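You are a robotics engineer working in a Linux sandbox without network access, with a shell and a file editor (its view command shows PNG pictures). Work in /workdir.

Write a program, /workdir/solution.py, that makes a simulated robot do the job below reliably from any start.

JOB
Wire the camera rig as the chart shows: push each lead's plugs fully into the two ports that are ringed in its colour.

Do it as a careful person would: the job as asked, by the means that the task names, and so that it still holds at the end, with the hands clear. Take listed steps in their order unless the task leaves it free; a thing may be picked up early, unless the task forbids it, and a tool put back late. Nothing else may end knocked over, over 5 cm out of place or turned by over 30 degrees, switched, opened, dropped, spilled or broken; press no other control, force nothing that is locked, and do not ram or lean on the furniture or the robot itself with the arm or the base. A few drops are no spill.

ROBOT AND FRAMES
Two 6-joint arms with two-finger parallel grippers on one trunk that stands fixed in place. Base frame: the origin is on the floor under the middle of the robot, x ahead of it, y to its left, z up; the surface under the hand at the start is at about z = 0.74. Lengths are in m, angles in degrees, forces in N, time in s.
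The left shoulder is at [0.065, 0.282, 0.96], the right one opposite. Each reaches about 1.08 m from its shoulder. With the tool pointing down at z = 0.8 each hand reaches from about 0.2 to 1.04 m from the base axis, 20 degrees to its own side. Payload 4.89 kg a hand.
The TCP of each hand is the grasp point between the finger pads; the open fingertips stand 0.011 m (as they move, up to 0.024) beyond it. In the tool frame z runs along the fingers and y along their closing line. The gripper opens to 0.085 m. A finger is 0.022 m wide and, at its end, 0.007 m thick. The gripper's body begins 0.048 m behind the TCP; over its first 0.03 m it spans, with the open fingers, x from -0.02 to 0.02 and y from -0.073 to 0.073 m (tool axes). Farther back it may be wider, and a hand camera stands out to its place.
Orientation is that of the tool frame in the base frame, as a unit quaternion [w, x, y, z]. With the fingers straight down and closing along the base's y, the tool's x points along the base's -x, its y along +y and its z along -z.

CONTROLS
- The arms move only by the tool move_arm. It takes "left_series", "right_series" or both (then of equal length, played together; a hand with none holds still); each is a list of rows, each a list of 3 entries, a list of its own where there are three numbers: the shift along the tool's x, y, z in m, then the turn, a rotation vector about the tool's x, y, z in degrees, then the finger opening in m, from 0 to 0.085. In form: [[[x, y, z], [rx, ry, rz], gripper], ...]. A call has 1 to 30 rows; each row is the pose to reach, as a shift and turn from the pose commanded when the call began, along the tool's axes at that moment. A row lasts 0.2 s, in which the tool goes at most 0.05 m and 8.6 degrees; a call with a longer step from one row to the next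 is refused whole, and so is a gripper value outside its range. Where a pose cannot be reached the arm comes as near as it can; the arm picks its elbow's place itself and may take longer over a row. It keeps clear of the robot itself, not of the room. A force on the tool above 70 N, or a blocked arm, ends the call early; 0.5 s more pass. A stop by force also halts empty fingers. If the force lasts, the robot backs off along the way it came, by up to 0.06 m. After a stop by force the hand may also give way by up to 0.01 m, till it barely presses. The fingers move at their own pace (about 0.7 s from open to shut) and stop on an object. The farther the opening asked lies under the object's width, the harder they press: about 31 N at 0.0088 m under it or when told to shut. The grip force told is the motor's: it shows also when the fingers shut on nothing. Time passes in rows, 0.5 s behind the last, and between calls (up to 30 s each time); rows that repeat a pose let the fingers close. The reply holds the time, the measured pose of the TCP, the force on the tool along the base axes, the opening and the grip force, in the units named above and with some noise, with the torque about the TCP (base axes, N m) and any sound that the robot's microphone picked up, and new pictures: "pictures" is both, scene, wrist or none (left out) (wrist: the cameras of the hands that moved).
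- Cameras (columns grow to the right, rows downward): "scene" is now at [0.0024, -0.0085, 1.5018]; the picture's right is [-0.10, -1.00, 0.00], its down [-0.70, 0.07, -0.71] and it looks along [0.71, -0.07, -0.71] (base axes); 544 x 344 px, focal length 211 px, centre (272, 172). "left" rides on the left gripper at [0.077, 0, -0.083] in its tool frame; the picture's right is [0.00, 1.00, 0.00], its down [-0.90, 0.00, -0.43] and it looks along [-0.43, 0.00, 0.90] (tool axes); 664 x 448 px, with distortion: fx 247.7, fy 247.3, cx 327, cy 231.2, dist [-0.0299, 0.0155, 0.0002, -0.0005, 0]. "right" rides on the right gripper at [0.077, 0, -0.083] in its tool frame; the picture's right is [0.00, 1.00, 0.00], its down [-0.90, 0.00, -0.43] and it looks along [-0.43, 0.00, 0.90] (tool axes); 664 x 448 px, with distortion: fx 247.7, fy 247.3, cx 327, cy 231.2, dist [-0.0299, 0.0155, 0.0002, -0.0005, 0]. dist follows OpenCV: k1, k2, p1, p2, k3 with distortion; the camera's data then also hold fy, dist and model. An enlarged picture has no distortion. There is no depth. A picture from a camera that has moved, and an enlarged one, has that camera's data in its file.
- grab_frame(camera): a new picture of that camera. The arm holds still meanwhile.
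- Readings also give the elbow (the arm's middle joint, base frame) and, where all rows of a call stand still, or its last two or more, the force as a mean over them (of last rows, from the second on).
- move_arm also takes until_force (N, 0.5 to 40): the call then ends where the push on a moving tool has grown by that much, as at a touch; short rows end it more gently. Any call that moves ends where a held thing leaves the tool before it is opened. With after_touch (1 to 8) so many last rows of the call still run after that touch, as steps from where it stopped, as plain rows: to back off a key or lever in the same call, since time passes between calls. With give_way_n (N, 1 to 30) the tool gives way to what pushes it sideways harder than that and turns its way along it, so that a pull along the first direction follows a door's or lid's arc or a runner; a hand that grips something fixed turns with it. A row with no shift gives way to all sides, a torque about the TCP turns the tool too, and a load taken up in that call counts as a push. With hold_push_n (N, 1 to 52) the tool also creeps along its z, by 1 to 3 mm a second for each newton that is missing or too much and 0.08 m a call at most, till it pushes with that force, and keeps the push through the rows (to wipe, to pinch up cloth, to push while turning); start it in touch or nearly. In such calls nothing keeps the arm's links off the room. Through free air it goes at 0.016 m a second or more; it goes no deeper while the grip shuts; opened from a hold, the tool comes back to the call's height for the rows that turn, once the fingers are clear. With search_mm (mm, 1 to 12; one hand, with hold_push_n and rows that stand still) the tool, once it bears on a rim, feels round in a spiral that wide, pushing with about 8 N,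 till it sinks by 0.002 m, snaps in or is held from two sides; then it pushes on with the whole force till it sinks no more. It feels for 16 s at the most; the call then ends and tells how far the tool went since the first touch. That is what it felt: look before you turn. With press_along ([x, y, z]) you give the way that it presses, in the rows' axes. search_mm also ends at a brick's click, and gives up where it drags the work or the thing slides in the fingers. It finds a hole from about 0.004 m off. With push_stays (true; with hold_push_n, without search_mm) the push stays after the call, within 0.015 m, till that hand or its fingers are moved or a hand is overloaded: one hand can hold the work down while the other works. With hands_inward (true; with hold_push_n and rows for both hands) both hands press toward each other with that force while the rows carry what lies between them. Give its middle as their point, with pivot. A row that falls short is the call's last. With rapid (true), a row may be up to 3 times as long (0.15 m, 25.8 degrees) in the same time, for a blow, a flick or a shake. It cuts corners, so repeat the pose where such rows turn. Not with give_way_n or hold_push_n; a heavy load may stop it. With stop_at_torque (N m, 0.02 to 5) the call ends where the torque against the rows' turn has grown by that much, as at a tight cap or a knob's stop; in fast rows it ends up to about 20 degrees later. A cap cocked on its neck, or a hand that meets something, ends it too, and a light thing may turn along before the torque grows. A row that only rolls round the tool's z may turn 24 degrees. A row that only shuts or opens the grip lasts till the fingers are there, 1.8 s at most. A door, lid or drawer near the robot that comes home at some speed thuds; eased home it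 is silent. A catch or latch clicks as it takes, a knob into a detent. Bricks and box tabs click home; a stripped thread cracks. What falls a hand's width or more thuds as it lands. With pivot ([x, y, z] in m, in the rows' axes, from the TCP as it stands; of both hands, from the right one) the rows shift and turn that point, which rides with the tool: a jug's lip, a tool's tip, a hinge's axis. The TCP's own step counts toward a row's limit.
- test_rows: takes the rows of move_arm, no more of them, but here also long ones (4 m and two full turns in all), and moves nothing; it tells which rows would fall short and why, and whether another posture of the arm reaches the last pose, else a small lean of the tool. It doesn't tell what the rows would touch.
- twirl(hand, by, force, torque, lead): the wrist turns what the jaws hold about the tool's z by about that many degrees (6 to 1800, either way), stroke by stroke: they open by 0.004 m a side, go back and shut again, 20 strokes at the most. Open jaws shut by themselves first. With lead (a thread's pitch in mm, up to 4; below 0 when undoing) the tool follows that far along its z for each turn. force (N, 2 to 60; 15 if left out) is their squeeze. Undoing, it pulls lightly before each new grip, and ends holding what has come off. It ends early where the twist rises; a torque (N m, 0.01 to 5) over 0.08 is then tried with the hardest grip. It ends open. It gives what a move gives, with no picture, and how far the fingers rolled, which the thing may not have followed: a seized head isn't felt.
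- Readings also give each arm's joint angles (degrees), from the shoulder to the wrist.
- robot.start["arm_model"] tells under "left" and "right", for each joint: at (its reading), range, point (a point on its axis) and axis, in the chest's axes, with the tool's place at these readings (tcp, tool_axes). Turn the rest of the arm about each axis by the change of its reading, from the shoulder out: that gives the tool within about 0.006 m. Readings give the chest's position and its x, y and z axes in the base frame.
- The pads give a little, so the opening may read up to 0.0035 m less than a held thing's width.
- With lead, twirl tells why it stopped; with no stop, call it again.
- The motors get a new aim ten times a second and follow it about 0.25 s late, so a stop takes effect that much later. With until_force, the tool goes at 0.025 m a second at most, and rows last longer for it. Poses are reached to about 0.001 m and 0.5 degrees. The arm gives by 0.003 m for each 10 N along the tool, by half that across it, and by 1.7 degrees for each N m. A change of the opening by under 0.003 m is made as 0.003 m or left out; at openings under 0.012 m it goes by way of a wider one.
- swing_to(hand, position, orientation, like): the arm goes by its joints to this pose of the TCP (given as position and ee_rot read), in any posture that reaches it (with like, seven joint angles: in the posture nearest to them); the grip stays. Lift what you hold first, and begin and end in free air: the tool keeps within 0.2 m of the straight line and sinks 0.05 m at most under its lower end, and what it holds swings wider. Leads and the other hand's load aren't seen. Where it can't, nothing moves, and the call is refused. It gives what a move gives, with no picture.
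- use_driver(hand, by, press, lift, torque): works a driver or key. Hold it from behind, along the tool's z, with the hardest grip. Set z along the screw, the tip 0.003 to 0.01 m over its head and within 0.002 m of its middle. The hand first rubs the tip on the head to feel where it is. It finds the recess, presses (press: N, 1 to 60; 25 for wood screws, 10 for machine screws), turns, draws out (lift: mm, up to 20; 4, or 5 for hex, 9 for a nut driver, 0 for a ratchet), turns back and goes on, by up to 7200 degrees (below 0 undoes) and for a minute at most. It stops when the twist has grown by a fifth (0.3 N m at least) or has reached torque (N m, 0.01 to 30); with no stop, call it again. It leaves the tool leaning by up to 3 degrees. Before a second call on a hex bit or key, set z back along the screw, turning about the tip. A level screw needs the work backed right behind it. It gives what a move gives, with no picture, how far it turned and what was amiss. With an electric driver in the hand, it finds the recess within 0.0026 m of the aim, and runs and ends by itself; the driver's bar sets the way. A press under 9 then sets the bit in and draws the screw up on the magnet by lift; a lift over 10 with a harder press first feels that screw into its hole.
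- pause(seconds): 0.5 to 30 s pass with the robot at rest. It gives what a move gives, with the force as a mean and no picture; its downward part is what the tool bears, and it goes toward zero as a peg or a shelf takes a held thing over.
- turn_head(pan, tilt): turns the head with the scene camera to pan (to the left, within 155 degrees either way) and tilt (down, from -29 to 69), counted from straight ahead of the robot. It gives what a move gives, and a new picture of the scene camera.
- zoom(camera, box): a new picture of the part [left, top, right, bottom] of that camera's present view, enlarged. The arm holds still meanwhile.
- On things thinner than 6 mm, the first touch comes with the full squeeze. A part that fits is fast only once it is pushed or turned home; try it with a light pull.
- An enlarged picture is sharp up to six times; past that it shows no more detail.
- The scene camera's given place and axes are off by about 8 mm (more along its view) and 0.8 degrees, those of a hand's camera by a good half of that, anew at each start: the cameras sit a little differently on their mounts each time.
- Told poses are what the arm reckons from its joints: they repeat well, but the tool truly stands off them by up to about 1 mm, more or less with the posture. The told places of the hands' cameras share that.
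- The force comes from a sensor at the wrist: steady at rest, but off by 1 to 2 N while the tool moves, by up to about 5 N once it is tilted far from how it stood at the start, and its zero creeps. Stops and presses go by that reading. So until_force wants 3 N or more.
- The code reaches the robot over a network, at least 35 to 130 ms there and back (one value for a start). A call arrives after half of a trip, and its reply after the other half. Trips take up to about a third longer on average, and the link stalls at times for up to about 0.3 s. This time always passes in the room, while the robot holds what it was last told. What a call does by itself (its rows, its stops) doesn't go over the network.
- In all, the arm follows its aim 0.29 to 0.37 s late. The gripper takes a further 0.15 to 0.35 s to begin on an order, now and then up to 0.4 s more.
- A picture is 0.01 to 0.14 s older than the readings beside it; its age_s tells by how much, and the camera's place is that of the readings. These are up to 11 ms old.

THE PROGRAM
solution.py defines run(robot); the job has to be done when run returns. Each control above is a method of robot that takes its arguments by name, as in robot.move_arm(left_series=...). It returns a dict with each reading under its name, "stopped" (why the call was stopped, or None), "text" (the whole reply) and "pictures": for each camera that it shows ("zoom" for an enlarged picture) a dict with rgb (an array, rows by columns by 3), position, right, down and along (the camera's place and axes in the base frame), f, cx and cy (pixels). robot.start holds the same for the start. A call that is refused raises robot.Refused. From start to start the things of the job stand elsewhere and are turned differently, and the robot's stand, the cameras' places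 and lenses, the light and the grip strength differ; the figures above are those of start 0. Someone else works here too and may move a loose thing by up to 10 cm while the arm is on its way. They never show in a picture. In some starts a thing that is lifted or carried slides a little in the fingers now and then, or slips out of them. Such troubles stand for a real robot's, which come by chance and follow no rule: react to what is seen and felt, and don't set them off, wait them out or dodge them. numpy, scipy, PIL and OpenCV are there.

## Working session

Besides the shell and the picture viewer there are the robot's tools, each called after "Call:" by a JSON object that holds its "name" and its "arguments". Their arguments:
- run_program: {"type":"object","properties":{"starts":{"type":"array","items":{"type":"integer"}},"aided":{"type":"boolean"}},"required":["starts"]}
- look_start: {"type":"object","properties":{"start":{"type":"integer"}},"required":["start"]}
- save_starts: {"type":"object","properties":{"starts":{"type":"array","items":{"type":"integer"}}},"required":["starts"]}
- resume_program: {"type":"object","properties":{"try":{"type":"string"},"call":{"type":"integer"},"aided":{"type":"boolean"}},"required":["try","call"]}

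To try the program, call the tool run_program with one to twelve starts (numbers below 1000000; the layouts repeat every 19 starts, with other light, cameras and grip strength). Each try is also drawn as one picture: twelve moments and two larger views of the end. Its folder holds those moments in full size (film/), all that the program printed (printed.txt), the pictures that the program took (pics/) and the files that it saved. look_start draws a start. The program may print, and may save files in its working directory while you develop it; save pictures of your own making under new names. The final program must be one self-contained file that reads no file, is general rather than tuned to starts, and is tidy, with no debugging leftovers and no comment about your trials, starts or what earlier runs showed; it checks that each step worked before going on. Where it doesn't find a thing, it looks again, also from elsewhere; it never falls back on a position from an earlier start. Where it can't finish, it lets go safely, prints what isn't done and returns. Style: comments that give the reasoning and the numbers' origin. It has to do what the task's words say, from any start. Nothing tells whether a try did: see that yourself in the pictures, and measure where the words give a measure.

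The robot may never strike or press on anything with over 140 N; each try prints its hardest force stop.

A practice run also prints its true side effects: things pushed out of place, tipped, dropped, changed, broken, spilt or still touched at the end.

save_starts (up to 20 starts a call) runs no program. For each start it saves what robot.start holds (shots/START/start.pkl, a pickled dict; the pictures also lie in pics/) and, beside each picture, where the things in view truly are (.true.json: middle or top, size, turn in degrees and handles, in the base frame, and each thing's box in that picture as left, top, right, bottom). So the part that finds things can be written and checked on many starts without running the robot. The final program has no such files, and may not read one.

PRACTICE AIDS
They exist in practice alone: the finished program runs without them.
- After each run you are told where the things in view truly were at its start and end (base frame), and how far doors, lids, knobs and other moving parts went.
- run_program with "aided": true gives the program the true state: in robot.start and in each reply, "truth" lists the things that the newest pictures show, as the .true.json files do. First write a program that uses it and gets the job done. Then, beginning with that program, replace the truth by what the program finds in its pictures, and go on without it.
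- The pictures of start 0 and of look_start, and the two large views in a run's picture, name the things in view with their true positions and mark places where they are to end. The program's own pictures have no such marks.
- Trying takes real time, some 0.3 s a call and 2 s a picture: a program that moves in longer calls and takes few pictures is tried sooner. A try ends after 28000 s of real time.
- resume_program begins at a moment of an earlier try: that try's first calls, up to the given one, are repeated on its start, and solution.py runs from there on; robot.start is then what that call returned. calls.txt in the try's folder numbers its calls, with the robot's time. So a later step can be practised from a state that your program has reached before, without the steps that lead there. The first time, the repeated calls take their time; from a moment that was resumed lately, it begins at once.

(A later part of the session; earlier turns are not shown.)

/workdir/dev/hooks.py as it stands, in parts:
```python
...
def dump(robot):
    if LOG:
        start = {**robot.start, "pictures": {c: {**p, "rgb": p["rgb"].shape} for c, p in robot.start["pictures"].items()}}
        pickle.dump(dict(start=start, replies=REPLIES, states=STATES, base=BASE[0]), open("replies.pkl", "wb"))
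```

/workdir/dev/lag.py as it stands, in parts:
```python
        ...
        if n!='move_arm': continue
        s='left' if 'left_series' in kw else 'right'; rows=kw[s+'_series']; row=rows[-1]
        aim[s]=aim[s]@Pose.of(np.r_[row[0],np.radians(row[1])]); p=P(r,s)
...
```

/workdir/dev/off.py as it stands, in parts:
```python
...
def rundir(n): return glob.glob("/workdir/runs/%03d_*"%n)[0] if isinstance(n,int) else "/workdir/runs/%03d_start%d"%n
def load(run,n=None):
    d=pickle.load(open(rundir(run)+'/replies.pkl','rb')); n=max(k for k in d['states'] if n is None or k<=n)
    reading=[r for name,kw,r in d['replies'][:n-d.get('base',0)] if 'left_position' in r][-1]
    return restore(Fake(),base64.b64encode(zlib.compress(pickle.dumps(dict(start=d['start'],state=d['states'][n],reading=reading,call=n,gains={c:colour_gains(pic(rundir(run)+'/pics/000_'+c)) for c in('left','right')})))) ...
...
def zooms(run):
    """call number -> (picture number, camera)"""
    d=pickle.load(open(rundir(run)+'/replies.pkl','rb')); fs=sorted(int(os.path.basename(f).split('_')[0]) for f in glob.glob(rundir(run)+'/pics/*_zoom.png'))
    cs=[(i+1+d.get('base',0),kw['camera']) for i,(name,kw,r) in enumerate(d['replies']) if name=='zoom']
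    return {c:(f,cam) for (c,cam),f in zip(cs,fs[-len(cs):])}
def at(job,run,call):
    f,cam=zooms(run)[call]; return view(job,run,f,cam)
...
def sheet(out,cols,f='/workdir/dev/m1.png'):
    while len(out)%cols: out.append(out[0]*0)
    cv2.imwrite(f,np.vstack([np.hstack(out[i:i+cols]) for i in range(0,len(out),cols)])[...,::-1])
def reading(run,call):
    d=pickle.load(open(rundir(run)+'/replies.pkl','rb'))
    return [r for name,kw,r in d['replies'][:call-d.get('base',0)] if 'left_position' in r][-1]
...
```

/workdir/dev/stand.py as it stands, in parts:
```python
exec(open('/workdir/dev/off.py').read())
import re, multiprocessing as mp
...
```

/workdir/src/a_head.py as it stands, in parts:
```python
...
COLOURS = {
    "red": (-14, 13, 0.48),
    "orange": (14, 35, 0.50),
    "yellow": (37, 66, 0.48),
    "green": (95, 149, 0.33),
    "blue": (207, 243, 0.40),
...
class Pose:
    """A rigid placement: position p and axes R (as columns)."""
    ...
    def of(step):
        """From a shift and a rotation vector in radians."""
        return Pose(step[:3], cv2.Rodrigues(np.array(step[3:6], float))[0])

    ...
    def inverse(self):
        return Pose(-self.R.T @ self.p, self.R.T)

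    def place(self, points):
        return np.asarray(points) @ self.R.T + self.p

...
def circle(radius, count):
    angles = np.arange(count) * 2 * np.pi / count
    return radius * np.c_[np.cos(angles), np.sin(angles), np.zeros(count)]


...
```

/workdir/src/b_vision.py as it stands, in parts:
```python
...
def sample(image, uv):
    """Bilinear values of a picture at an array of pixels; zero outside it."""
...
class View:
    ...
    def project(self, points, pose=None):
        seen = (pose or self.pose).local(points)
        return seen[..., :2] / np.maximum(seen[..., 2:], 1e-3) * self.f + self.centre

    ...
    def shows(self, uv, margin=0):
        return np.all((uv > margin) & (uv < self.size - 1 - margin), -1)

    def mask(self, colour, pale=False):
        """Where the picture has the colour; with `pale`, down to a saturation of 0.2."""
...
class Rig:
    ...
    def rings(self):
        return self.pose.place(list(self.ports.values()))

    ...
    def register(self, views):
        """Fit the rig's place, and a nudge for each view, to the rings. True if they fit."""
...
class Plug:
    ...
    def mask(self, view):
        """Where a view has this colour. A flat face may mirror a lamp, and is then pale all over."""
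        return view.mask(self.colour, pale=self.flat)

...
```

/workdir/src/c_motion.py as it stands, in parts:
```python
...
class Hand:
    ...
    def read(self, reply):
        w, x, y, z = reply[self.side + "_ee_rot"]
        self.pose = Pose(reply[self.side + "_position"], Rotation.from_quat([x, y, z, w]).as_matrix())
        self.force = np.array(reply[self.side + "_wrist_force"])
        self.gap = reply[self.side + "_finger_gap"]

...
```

View /workdir/runs/023_start2020/film.png

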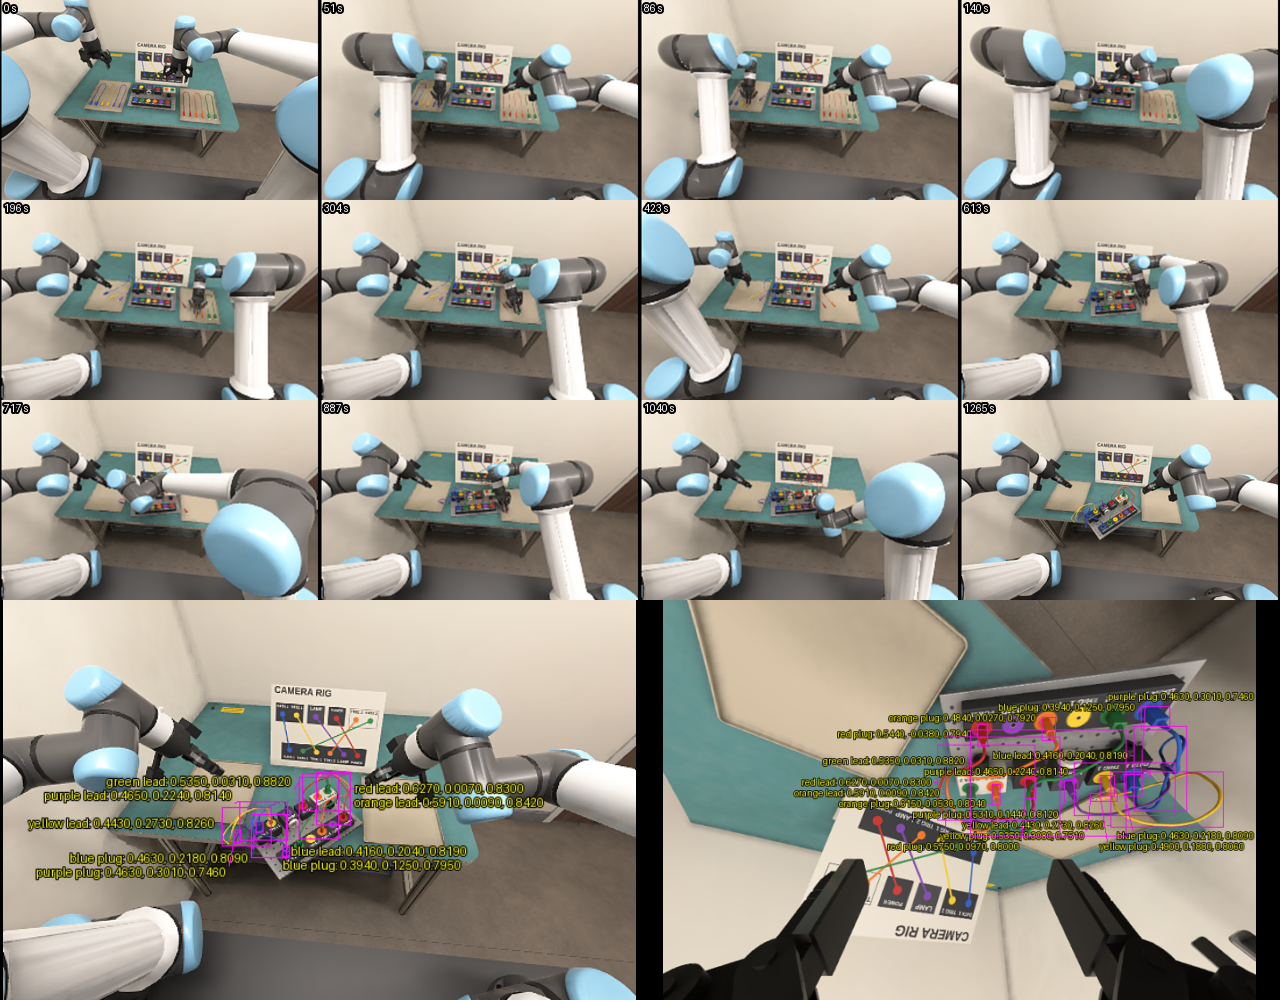

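```bash
cd /workdir && cat > dev/calls.py <<'E'
import pickle,sys,numpy as np
d=pickle.load(open('/workdir/runs/%s/replies.pkl'%sys.argv[1],'rb')); b=d.get('base',0)
for n in range(int(sys.argv[2]),int(sys.argv[3])+1):
    name,kw,r=d['replies'][n-1-b]
    side=[k for k in kw if k.endswith('series')]
    if side:
        s=side[0].split('_')[0]
        extra=[l[:int(sys.argv[4]) if len(sys.argv)>4 else 60] for l in r["text"].split("\n") if not l.startswith(("left_", "right_", "chest", "head", "clock", "left joints allow", "right joints allow"))]
        print(n,r['clock'],s,len(kw[side[0]]),r[s+'_position'],'FL',r['left_wrist_force'],'FR',r['right_wrist_force'],'gap',r[s+'_finger_gap'],extra or '')
    else: print(n,name,kw.get('camera'))
E
python3 dev/calls.py 023_start2020 357 410; python3 dev/calls.py 023_start2020 262 272 400
cat > /tmp/q10.py <<'E'
exec(open('/workdir/dev/off.py').read())
R=(23,2020); job=load(R,360); Z=zooms(R); out=[]
for c in [c for c in sorted(Z) if 359<c<400][:16]:
    v=at(job,R,c); im=(v.rgb*255).astype(np.uint8).copy()
    for p in v.project(job.rig.rings()): cv2.drawMarker(im,tuple(np.clip(p,-99,9999).round().astype(int)),(255,255,255),0,10,1)
    cv2.putText(im,'%d %s'%(c,Z[c][1]),(5,30),0,1,(255,255,0),2); out.append(cv2.resize(im,(480,324),interpolation=cv2.INTER_AREA))
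sheet(out,4)
E
python3 /tmp/q10.py
```

```text
357 496.7 right 3 [0.5388, 0.0785, 0.8405] FL [-0.6, 3.9, 0.0] FR [-1.0, -2.1, 0.4] gap 0.0244 
358 499.0 right 8 [0.4899, -0.1193, 1.0295] FL [-0.6, 4.6, 0.5] FR [-0.2, -1.5, -0.3] gap 0.0848 
359 502.2 left 12 [0.5836, 0.4111, 0.9148] FL [-0.5, -0.2, -0.1] FR [-0.1, -1.5, 0.2] gap 0.0851 
360 zoom left
361 zoom left
362 504.7 left 7 [0.646, 0.3099, 0.8207] FL [-1.4, -2.7, 1.1] FR [0.1, -1.8, 0.3] gap 0.0393 
363 zoom left
364 506.3 left 1 [0.646, 0.3099, 0.8208] FL [-0.9, -2.9, 1.1] FR [-0.1, -1.7, 0.2] gap 0.0191 
365 507.7 left 3 [0.6253, 0.3216, 0.789] FL [-0.8, -2.8, 0.8] FR [-0.2, -1.7, 0.3] gap 0.0191 
366 509.5 left 5 [0.6251, 0.3215, 0.7702] FL [-2.0, -2.4, 3.5] FR [-0.5, -1.5, 0.3] gap 0.0191 
367 510.4 left 1 [0.6252, 0.3215, 0.7712] FL [-0.1, -2.7, 0.6] FR [-0.1, -1.6, 0.2] gap 0.0191 
368 511.8 left 1 [0.6252, 0.3215, 0.7713] FL [-0.5, -3.0, 1.1] FR [-0.1, -1.7, -0.1] gap 0.0119 
369 513.3 left 4 [0.6247, 0.3215, 0.791] FL [-0.2, -3.5, 0.2] FR [-0.3, -1.7, 0.0] gap 0.0119 
370 zoom right
371 518.9 left 23 [0.5783, 0.0377, 0.8624] FL [3.3, 9.3, -4.2] FR [-0.2, -1.4, 0.2] gap 0.0119 
372 520.6 left 5 [0.5786, 0.0356, 0.8382] FL [1.6, 3.3, 0.6] FR [-0.4, -1.5, 0.5] gap 0.0119 
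373 522.6 right 6 [0.5394, -0.106, 0.9407] FL [0.9, 3.7, 0.0] FR [0.4, -2.0, 0.7] gap 0.0848 
374 zoom right
375 zoom left
376 524.4 right 4 [0.5744, -0.1153, 0.9403] FL [0.7, 3.7, 0.0] FR [-0.2, -1.8, 0.7] gap 0.0848 
377 zoom right
378 zoom left
379 526.3 right 4 [0.6089, -0.0719, 0.9167] FL [0.8, 3.5, -0.1] FR [0.3, -1.0, 0.8] gap 0.0848 
380 zoom right
381 zoom left
382 531.9 left 23 [0.6204, 0.3238, 0.8746] FL [-0.5, -2.3, 0.2] FR [0.2, -1.3, 0.7] gap 0.0119 
383 534.3 left 8 [0.6197, 0.3247, 0.8033] FL [-0.5, -2.1, 0.5] FR [0.3, -1.2, 0.5] gap 0.0119 
384 536.4 left 6 [0.6203, 0.3236, 0.7784] FL [-0.4, -1.9, 0.8] FR [0.3, -1.2, 0.5] gap 0.0119 
385 537.7 left 1 [0.6204, 0.3236, 0.7785] FL [-0.4, -2.0, 0.7] FR [0.5, -1.3, 0.8] gap 0.0208 
386 539.0 left 3 [0.6203, 0.3235, 0.8086] FL [-0.5, -1.9, -0.1] FR [0.6, -0.9, 0.4] gap 0.0205 
387 541.8 right 10 [0.4901, -0.1199, 1.0302] FL [-0.5, -2.0, -0.3] FR [0.1, -1.4, 0.1] gap 0.0848 
388 543.8 left 6 [0.5837, 0.4117, 0.9146] FL [0.0, -0.2, -0.2] FR [-0.3, -1.4, -0.1] gap 0.0851 
389 zoom left
390 zoom left
391 zoom left
392 547.3 left 11 [0.6175, 0.2666, 0.8364] FL [-0.7, -2.9, 0.3] FR [-0.2, -1.7, -0.2] gap 0.0389 
393 zoom left
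394 549.3 left 1 [0.6174, 0.2668, 0.8365] FL [-0.5, -2.8, 0.0] FR [-0.3, -1.7, 0.0] gap 0.0188 
395 551.8 left 9 [0.6054, 0.3052, 0.8002] FL [0.0, 3.0, -0.2] FR [-0.4, -1.4, 0.2] gap 0.0188 
396 553.6 left 5 [0.6048, 0.3051, 0.7798] FL [0.0, 2.5, 0.7] FR [-0.3, -1.6, 0.1] gap 0.0188 
397 554.6 left 1 [0.6048, 0.3053, 0.7809] FL [0.0, 3.0, 0.1] FR [-0.2, -1.5, 0.2] gap 0.0188 
398 556.1 left 1 [0.6048, 0.3054, 0.7812] FL [0.3, 3.0, 0.6] FR [-0.3, -1.4, 0.4] gap 0.0119 
399 557.6 left 4 [0.6046, 0.3051, 0.8012] FL [-0.1, 2.8, -1.0] FR [-0.2, -1.5, 0.2] gap 0.0119 
400 559.7 left 1 [0.6047, 0.3051, 0.8012] FL [-0.1, 3.1, -0.7] FR [-0.5, -1.5, 0.1] gap 0.0238 
401 561.0 left 3 [0.6044, 0.3051, 0.8308] FL [-0.1, 2.8, -1.3] FR [-0.4, -1.7, 0.2] gap 0.0238 
402 564.0 left 11 [0.5839, 0.4111, 0.915] FL [0.0, -0.3, -0.1] FR [-0.5, -1.6, 0.0] gap 0.0851 
403 zoom left
404 zoom left
405 zoom left
406 567.6 left 11 [0.6229, 0.1928, 0.8561] FL [-2.0, 2.0, 7.6] FR [-0.1, -1.7, -0.1] gap 0.0389 
407 zoom left
408 570.8 left 11 [0.5834, 0.4109, 0.9131] FL [-0.3, -0.4, -0.6] FR [-0.3, -1.7, 0.1] gap 0.0851 
409 zoom left
410 zoom left
262 368.6 left 4 [0.5763, 0.4331, 0.792] FL [-0.6, -3.6, 0.4] FR [-0.2, -1.5, 0.3] gap 0.0119 
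263 zoom right
264 373.0 left 17 [0.5997, 0.2269, 0.8383] FL [-1.0, 3.7, 0.0] FR [-0.1, -1.6, 0.3] gap 0.0119 
265 375.8 right 10 [0.4491, 0.2332, 0.9399] FL [-0.8, 3.5, 0.4] FR [-1.5, -2.1, 0.3] gap 0.0851 
266 zoom right
267 zoom left
268 377.8 left 4 [0.601, 0.2281, 0.8236] FL [-0.5, 4.1, 0.5] FR [-1.4, -2.1, -0.1] gap 0.0119 
269 379.0 left 3 [0.6009, 0.228, 0.8236] FL [-0.5, 4.1, 1.0] FR [-1.2, -1.9, 0.0] gap 0.0119 ['left hand out of reach, approached as far as the arm can: row 2 (row 2: the arm would meet the other arm; short by 0.003 m and 0.0 degrees)']
270 380.1 left 3 [0.6009, 0.228, 0.8236] FL [-0.3, 3.9, 0.5] FR [-1.3, -1.8, 0.2] gap 0.0119 ['left hand out of reach, approached as far as the arm can: row 2 (row 2: the arm would meet the other arm; short by 0.004 m and 0.0 degrees)']
271 381.2 left 3 [0.6009, 0.228, 0.8236] FL [-0.3, 3.9, 0.7] FR [-1.3, -1.9, 0.1] gap 0.0119 ['left hand out of reach, approached as far as the arm can: row 2 (row 2: the arm would meet the other arm; short by 0.004 m and 0.0 degrees)']
272 382.4 left 3 [0.6009, 0.228, 0.8236] FL [-0.3, 3.9, 0.5] FR [-1.5, -1.8, 0.3] gap 0.0119 ['left hand out of reach, approached as far as the arm can: row 2 (row 2: the arm would meet the other arm; short by 0.004 m and 0.0 degrees)']
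```

View /workdir/dev/m1.png

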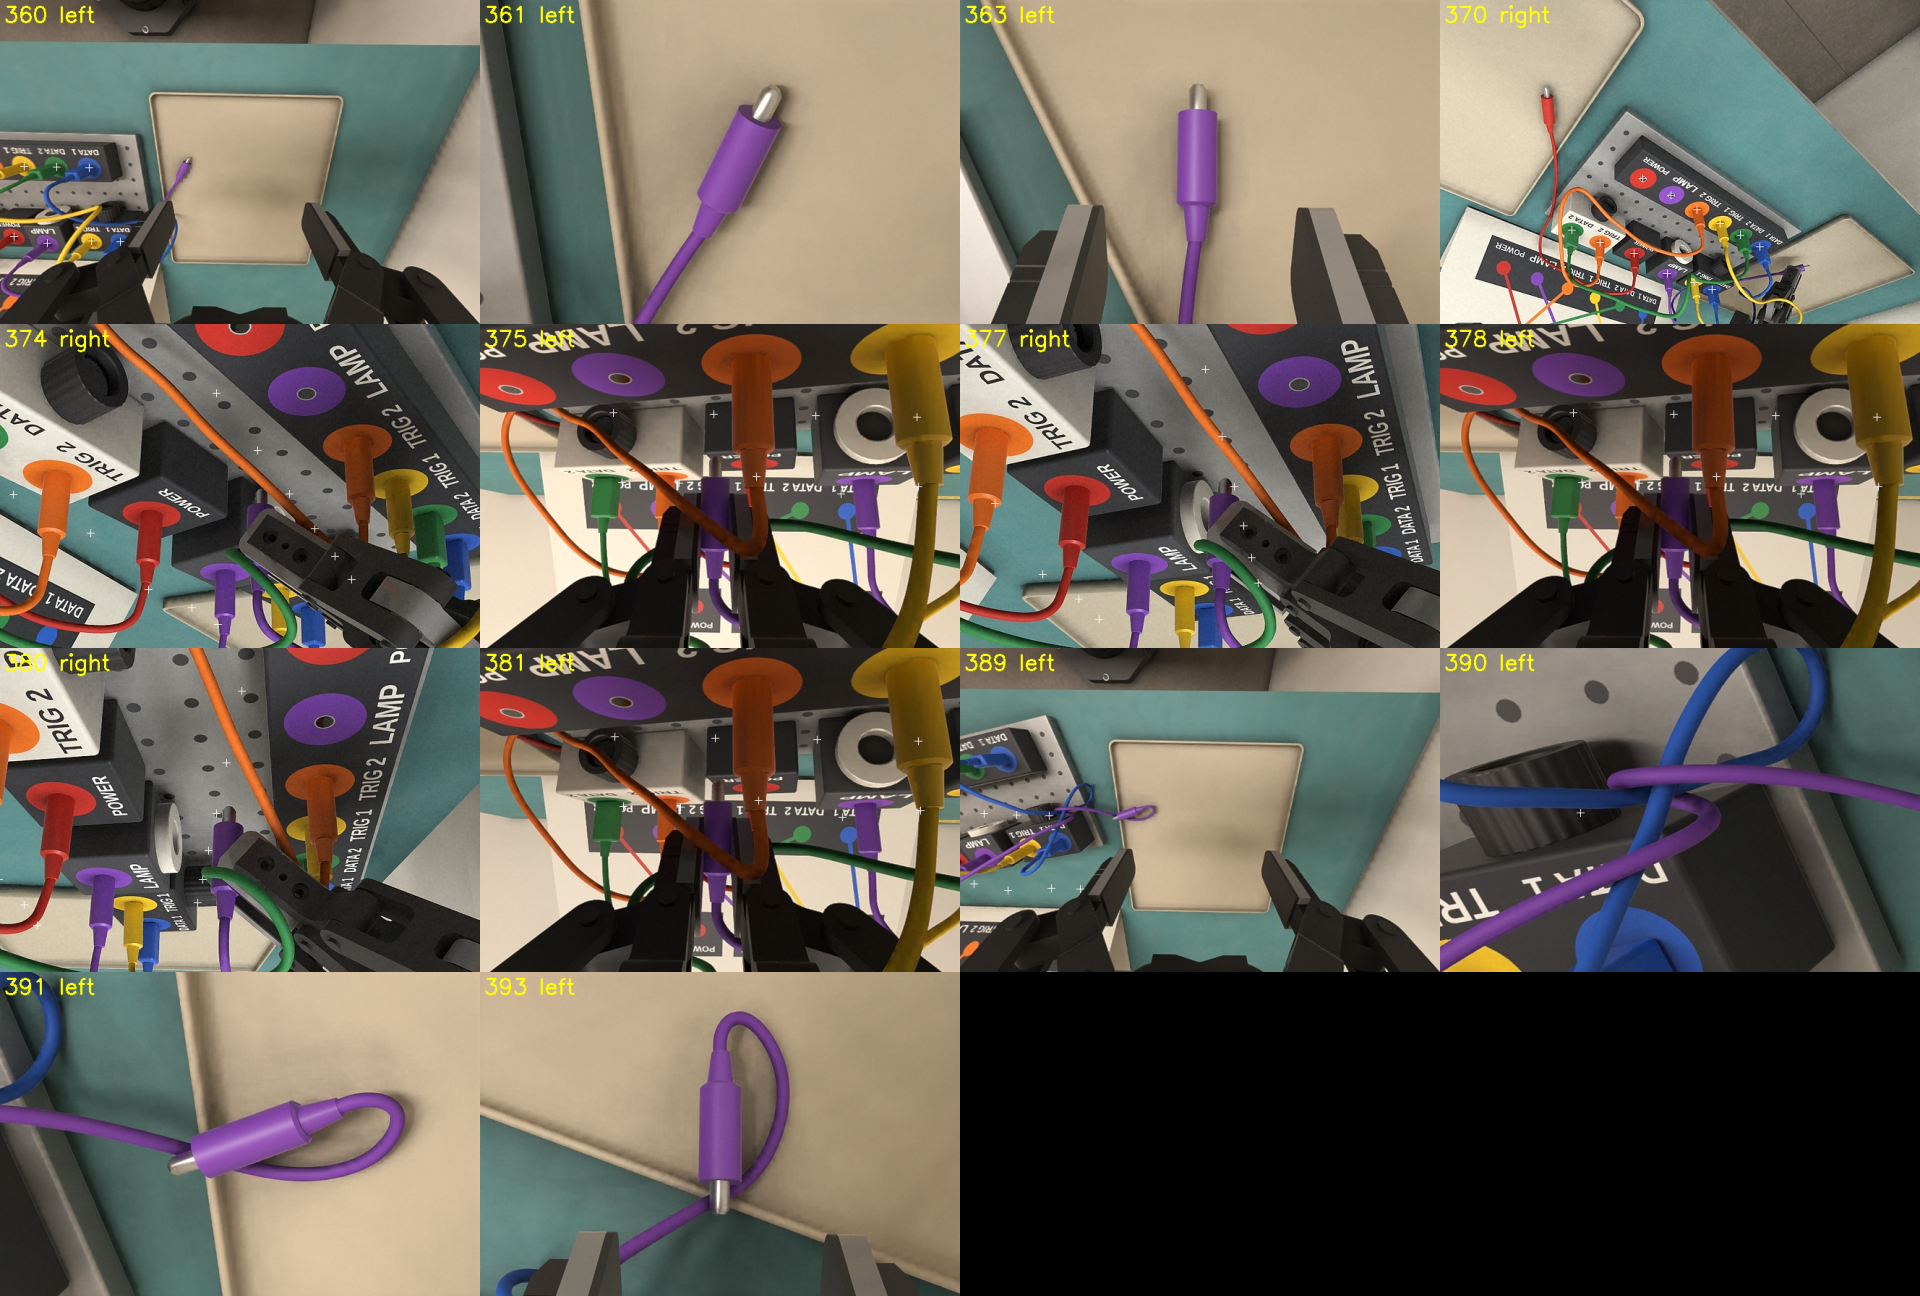

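```bash
cd /workdir && cat > /tmp/q10.py <<'E'
exec(open('/workdir/dev/off.py').read())
R=(23,2020); job=load(R,360); Z=zooms(R); out=[]
for c in (342,360,370,389):
    v=at(job,R,c); im=(v.rgb*255).astype(np.uint8).copy()
    cv2.putText(im,'%d %s'%(c,Z[c][1]),(5,30),0,1,(255,255,0),2); out.append(cv2.resize(im,(996,672),interpolation=cv2.INTER_CUBIC))
sheet(out,2)
d=pickle.load(open(rundir(R)+'/replies.pkl','rb'))
def pose(r,s):
    w,x,y,z=r[s+'_ee_rot']; return Pose(r[s+'_position'],Rotation.from_quat([x,y,z,w]).as_matrix())
for n in (329,359,362,365,371,372):
    for q in range(n,n+1):
        name,kw,r=d['replies'][q-1]; p0=pose(reading(R,q-1),'left')
        if 'left_series' in kw:
            for row in kw['left_series'][::max(1,len(kw['left_series'])//8)]:
                p=job.rig.pose.inverse()@p0@Pose.of(np.r_[row[0],np.radians(row[1])]); print(q,(p.p*1000).round(),'z',p.R[:,2].round(2),'x',p.R[:,0].round(2),'cam',(p.place([.077,0,-.083])*1000).round())
E
python3 /tmp/q10.py
```

```text
329 [-35.  22.  40.] z [ 0.78  0.   -0.62] x [-0.62 -0.   -0.78] cam [-148.   21.   32.]
329 [-59.  22.  59.] z [ 0.78  0.   -0.62] x [-0.62 -0.   -0.78] cam [-172.   21.   50.]
329 [-59.  22.  59.] z [ 0.78  0.   -0.62] x [-0.62 -0.   -0.78] cam [-172.   21.   50.]
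359 [-55. 129. 158.] z [ 0.27 -0.62 -0.73] x [-0.33  0.66 -0.68] cam [-102.  231.  166.]
359 [-51. 147. 155.] z [ 0.28 -0.56 -0.78] x [-0.45  0.65 -0.62] cam [-108.  243.  173.]
359 [-47. 166. 153.] z [ 0.27 -0.49 -0.83] x [-0.56  0.62 -0.55] cam [-113.  254.  180.]
359 [-44. 185. 150.] z [ 0.26 -0.41 -0.87] x [-0.67  0.58 -0.47] cam [-116.  263.  187.]
359 [-40. 203. 148.] z [ 0.23 -0.34 -0.91] x [-0.76  0.52 -0.39] cam [-118.  272.  193.]
359 [-36. 222. 145.] z [ 0.2  -0.27 -0.94] x [-0.84  0.45 -0.3 ] cam [-117.  279.  200.]
359 [-33. 240. 143.] z [ 0.15 -0.2  -0.97] x [-0.9   0.37 -0.22] cam [-115.  286.  206.]
359 [-29. 259. 140.] z [ 0.1  -0.14 -0.99] x [-0.95  0.28 -0.13] cam [-110.  292.  212.]
359 [-26. 277. 138.] z [ 0.03 -0.08 -1.  ] x [-0.98  0.18 -0.05] cam [-104.  298.  217.]
359 [-22. 296. 135.] z [-0.03 -0.03 -1.  ] x [-1.    0.07  0.03] cam [-96. 304. 221.]
359 [-19. 310. 133.] z [-0.09 -0.   -1.  ] x [-1.   -0.01  0.09] cam [-89. 309. 223.]
359 [-19. 310. 133.] z [-0.09 -0.   -1.  ] x [-1.   -0.01  0.09] cam [-89. 309. 223.]
362 [-14. 300. 125.] z [-0.14  0.02 -0.99] x [-0.99  0.03  0.14] cam [-78. 301. 217.]
362 [ -2. 281. 107.] z [-0.23  0.06 -0.97] x [-0.96  0.12  0.24] cam [-56. 285. 206.]
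362 [ 11. 262.  89.] z [-0.32  0.11 -0.94] x [-0.92  0.2   0.34] cam [-33. 268. 193.]
362 [ 23. 243.  71.] z [-0.4   0.17 -0.9 ] x [-0.86  0.27  0.44] cam [-10. 250. 179.]
362 [ 35. 224.  53.] z [-0.47  0.23 -0.85] x [-0.78  0.34  0.53] cam [ 14. 231. 164.]
362 [ 44. 210.  39.] z [-0.52  0.28 -0.81] x [-0.71  0.38  0.59] cam [ 32. 216. 151.]
362 [ 44. 210.  39.] z [-0.52  0.28 -0.81] x [-0.71  0.38  0.59] cam [ 32. 216. 151.]
365 [ 34. 215.  24.] z [-0.51  0.27 -0.81] x [-0.72  0.39  0.58] cam [ 21. 222. 136.]
365 [ 23. 221.   8.] z [-0.51  0.27 -0.82] x [-0.72  0.39  0.57] cam [ 10. 228. 120.]
365 [ 23. 221.   8.] z [-0.51  0.27 -0.82] x [-0.72  0.39  0.57] cam [ 10. 228. 120.]
371 [ 22. 218.  13.] z [-0.5   0.27 -0.83] x [-0.73  0.39  0.56] cam [  7. 226. 125.]
371 [ 20. 202.  28.] z [-0.43  0.24 -0.87] x [-0.78  0.38  0.5 ] cam [ -4. 212. 138.]
371 [ 16. 177.  52.] z [-0.33  0.2  -0.92] x [-0.85  0.37  0.38] cam [-22. 189. 158.]
371 [ 13. 152.  76.] z [-0.21  0.16 -0.96] x [-0.9   0.35  0.26] cam [-39. 166. 176.]
371 [  9. 127. 100.] z [-0.09  0.12 -0.99] x [-0.94  0.32  0.13] cam [-55. 142. 192.]
371 [  4.  94. 107.] z [ 0.07  0.08 -0.99] x [-0.96  0.28 -0.04] cam [-75. 109. 186.]
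371 [ -1.  59. 107.] z [ 0.24  0.04 -0.97] x [-0.95  0.23 -0.23] cam [-94.  73. 170.]
371 [ -7.  23. 107.] z [ 0.41  0.01 -0.91] x [-0.9   0.17 -0.4 ] cam [-110.   35.  151.]
371 [-12. -12. 107.] z [ 0.57 -0.   -0.82] x [-0.82  0.1  -0.56] cam [-122.   -4.  132.]
371 [-17. -47. 107.] z [ 0.7  -0.   -0.71] x [-0.71  0.03 -0.7 ] cam [-130.  -44.  111.]
371 [-20. -65.  94.] z [ 0.77 -0.   -0.64] x [-0.64  0.   -0.77] cam [-133.  -65.   89.]
371 [-20. -65.  82.] z [ 0.77 -0.   -0.64] x [-0.64  0.   -0.77] cam [-133.  -65.   76.]
372 [-19. -64.  77.] z [ 0.76 -0.01 -0.65] x [-0.65 -0.01 -0.76] cam [-132.  -64.   72.]
372 [-19. -64.  69.] z [ 0.76 -0.01 -0.65] x [-0.65 -0.01 -0.76] cam [-132.  -64.   63.]
372 [-19. -64.  60.] z [ 0.76 -0.01 -0.65] x [-0.65 -0.01 -0.76] cam [-132.  -64.   55.]
372 [-19. -64.  56.] z [ 0.76 -0.01 -0.65] x [-0.65 -0.01 -0.76] cam [-132.  -64.   51.]
372 [-19. -64.  56.] z [ 0.76 -0.01 -0.65] x [-0.65 -0.01 -0.76] cam [-132.  -64.   51.]
```

View /workdir/dev/m1.png

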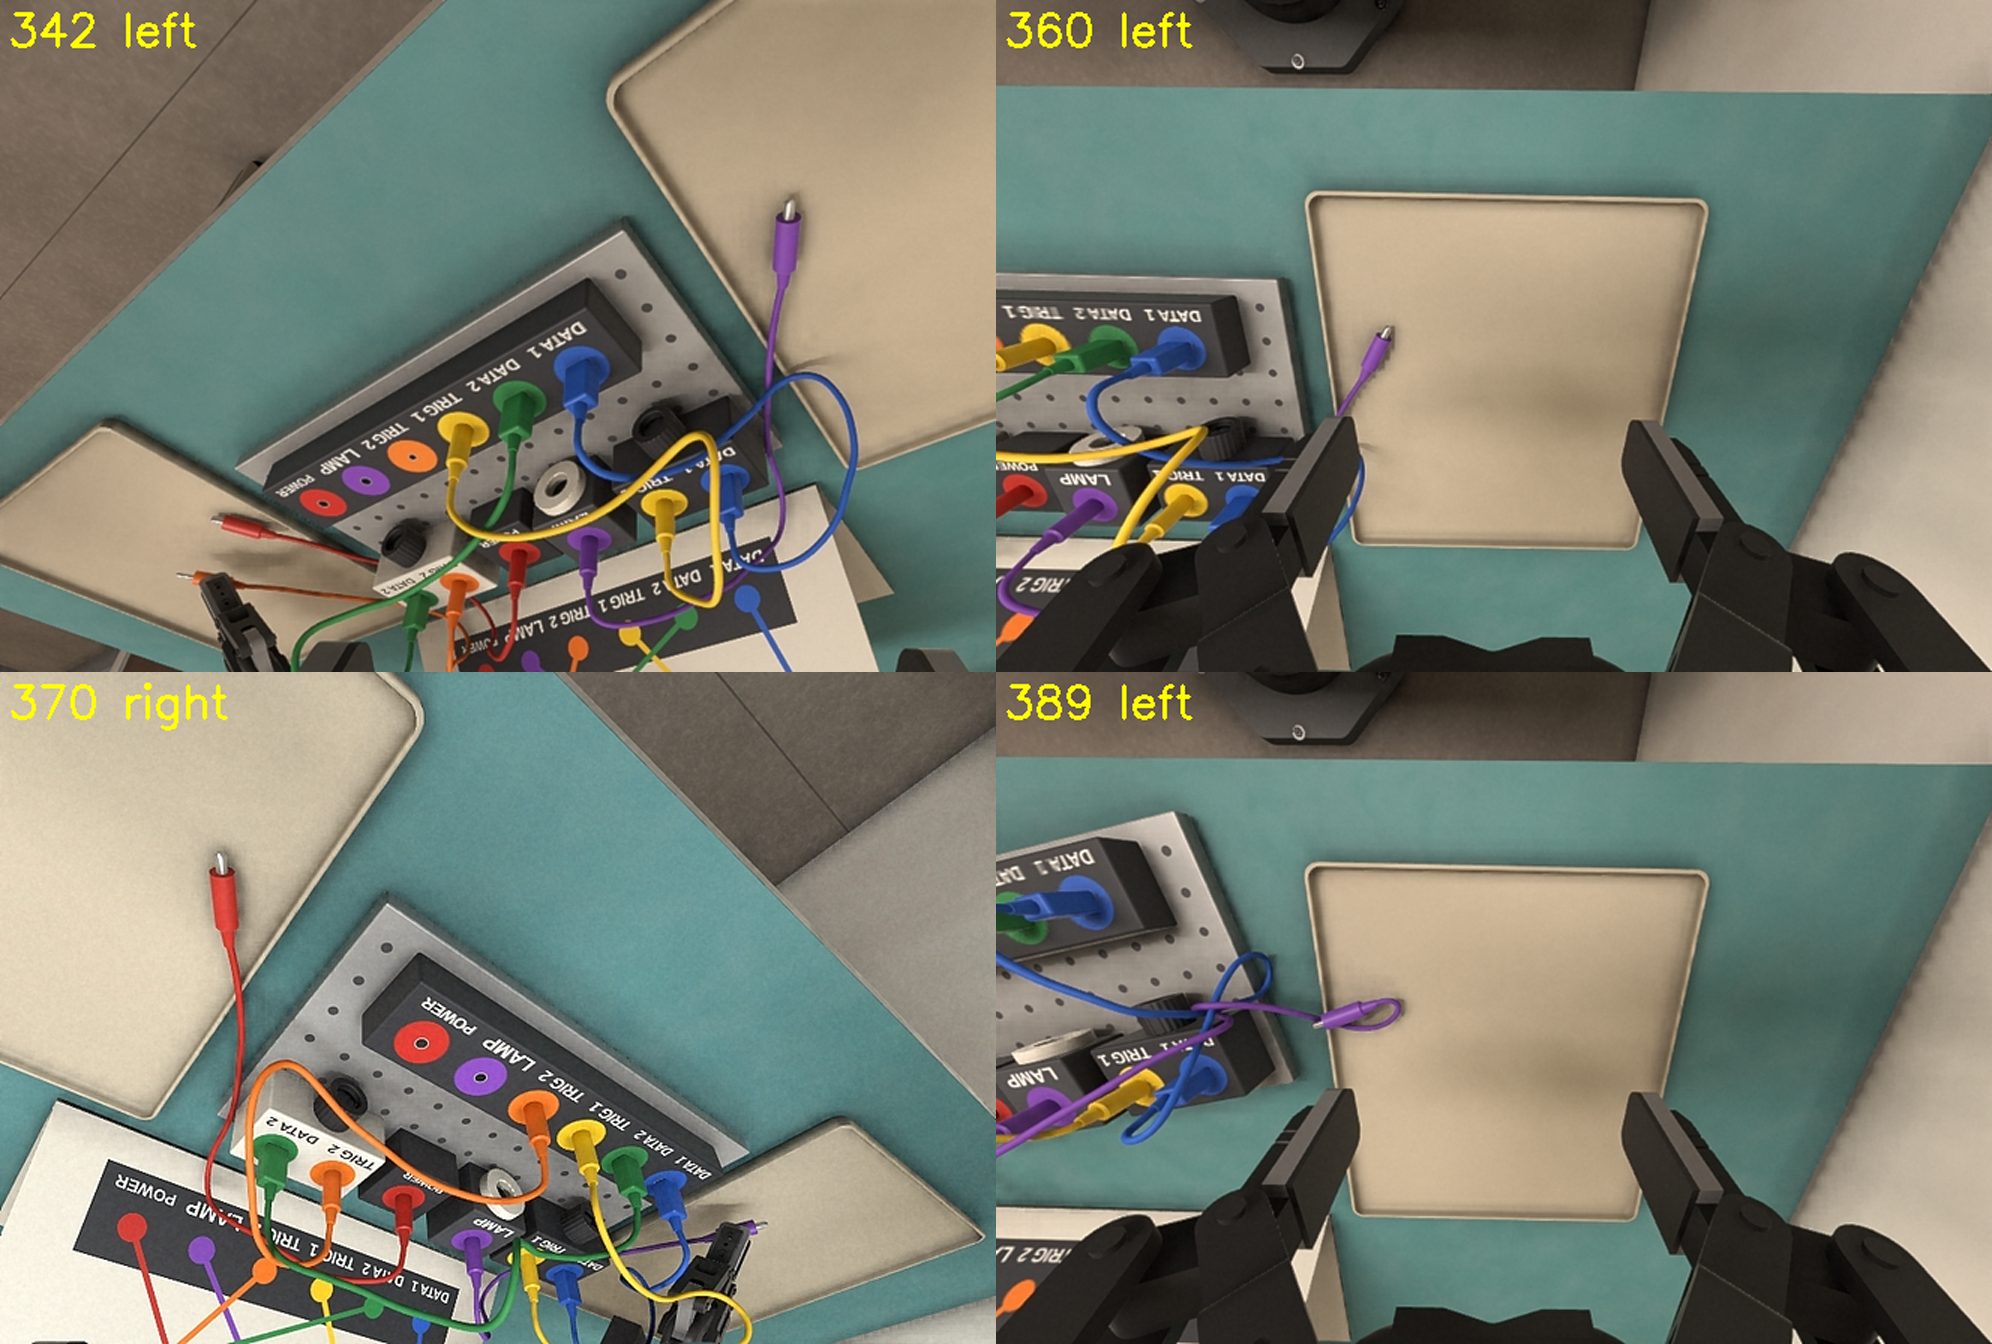

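```bash
cd /workdir && cat > dev/loops.py <<'E'
exec(open('/workdir/dev/off.py').read())
import re
def note(*a): pass
g=np.stack(np.meshgrid(np.arange(-.14,.22,.004),np.arange(-.3,.3,.004),np.arange(-.036,.24,.004),indexing='ij'),-1).reshape(-1,3)
res={}
for R in [(22,s) for s in range(2000,2012)]+[(23,s) for s in range(2012,2024) if s!=2020]:
    Z=zooms(R); call=int(re.findall(r'#(\d+) standing.* of 4',open(rundir(R)+'/log.txt').read())[-1])
    job=load(R,call); views=[at(job,R,c) for c in [c for c in sorted(Z) if c<=call][-4:]]
    for v in views: job.rig.register([v])
    P=job.rig.pose.place(g); uv=[v.project(P) for v in views]; sh=[v.shows(u) for v,u in zip(views,uv)]
    for c in COLOURS:
        hits=[sample(cv2.dilate(v.mask(c),np.ones((3,3))),u)>.5 for v,u in zip(views,uv)]
        n=np.sum(hits,0); m=np.sum(sh,0)
        res[R[1],c]=g[(n>=3)&(n>=m-0)|(n==3)&(m==4)&False]
pickle.dump(res,open('/tmp/loops.pkl','wb'))
col=dict(red=(220,30,30),orange=(255,140,0),yellow=(210,200,0),green=(0,160,0),blue=(0,60,255),purple=(150,0,200))
ims=[np.full((720,1200,3),255,np.uint8),np.full((560,1200,3),255,np.uint8),np.full((560,720,3),255,np.uint8)]
maps=[lambda p:((.3-p[1])*2000,(.22-p[0])*2000),lambda p:((.3-p[1])*2000,(.24-p[2])*2000),lambda p:((p[0]+.14)*2000,(.24-p[2])*2000)]
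for im,f in zip(ims,maps):
    for t in np.arange(-.3,.31,.05):
        u=np.array(f([t,t,t])).astype(int); k=(0,0,0) if abs(t)<1e-6 else (200,200,200)
        cv2.line(im,(u[0],0),(u[0],999),k); cv2.line(im,(0,u[1]),(1999,u[1]),k)
    for (s,c),pts in res.items():
        for p in pts: cv2.circle(im,tuple((np.array(f(p))+np.random.uniform(-4,4,2)).astype(int)),1,col[c],-1)
top=np.hstack([ims[0],np.full((720,720,3),255,np.uint8)])
cv2.imwrite('/workdir/dev/m1.png',np.vstack([top,np.hstack(ims[1:])])[...,::-1])
E
time python3 dev/loops.py
```

```text
real	0m32.235s
user	0m33.344s
sys	0m1.481s
```

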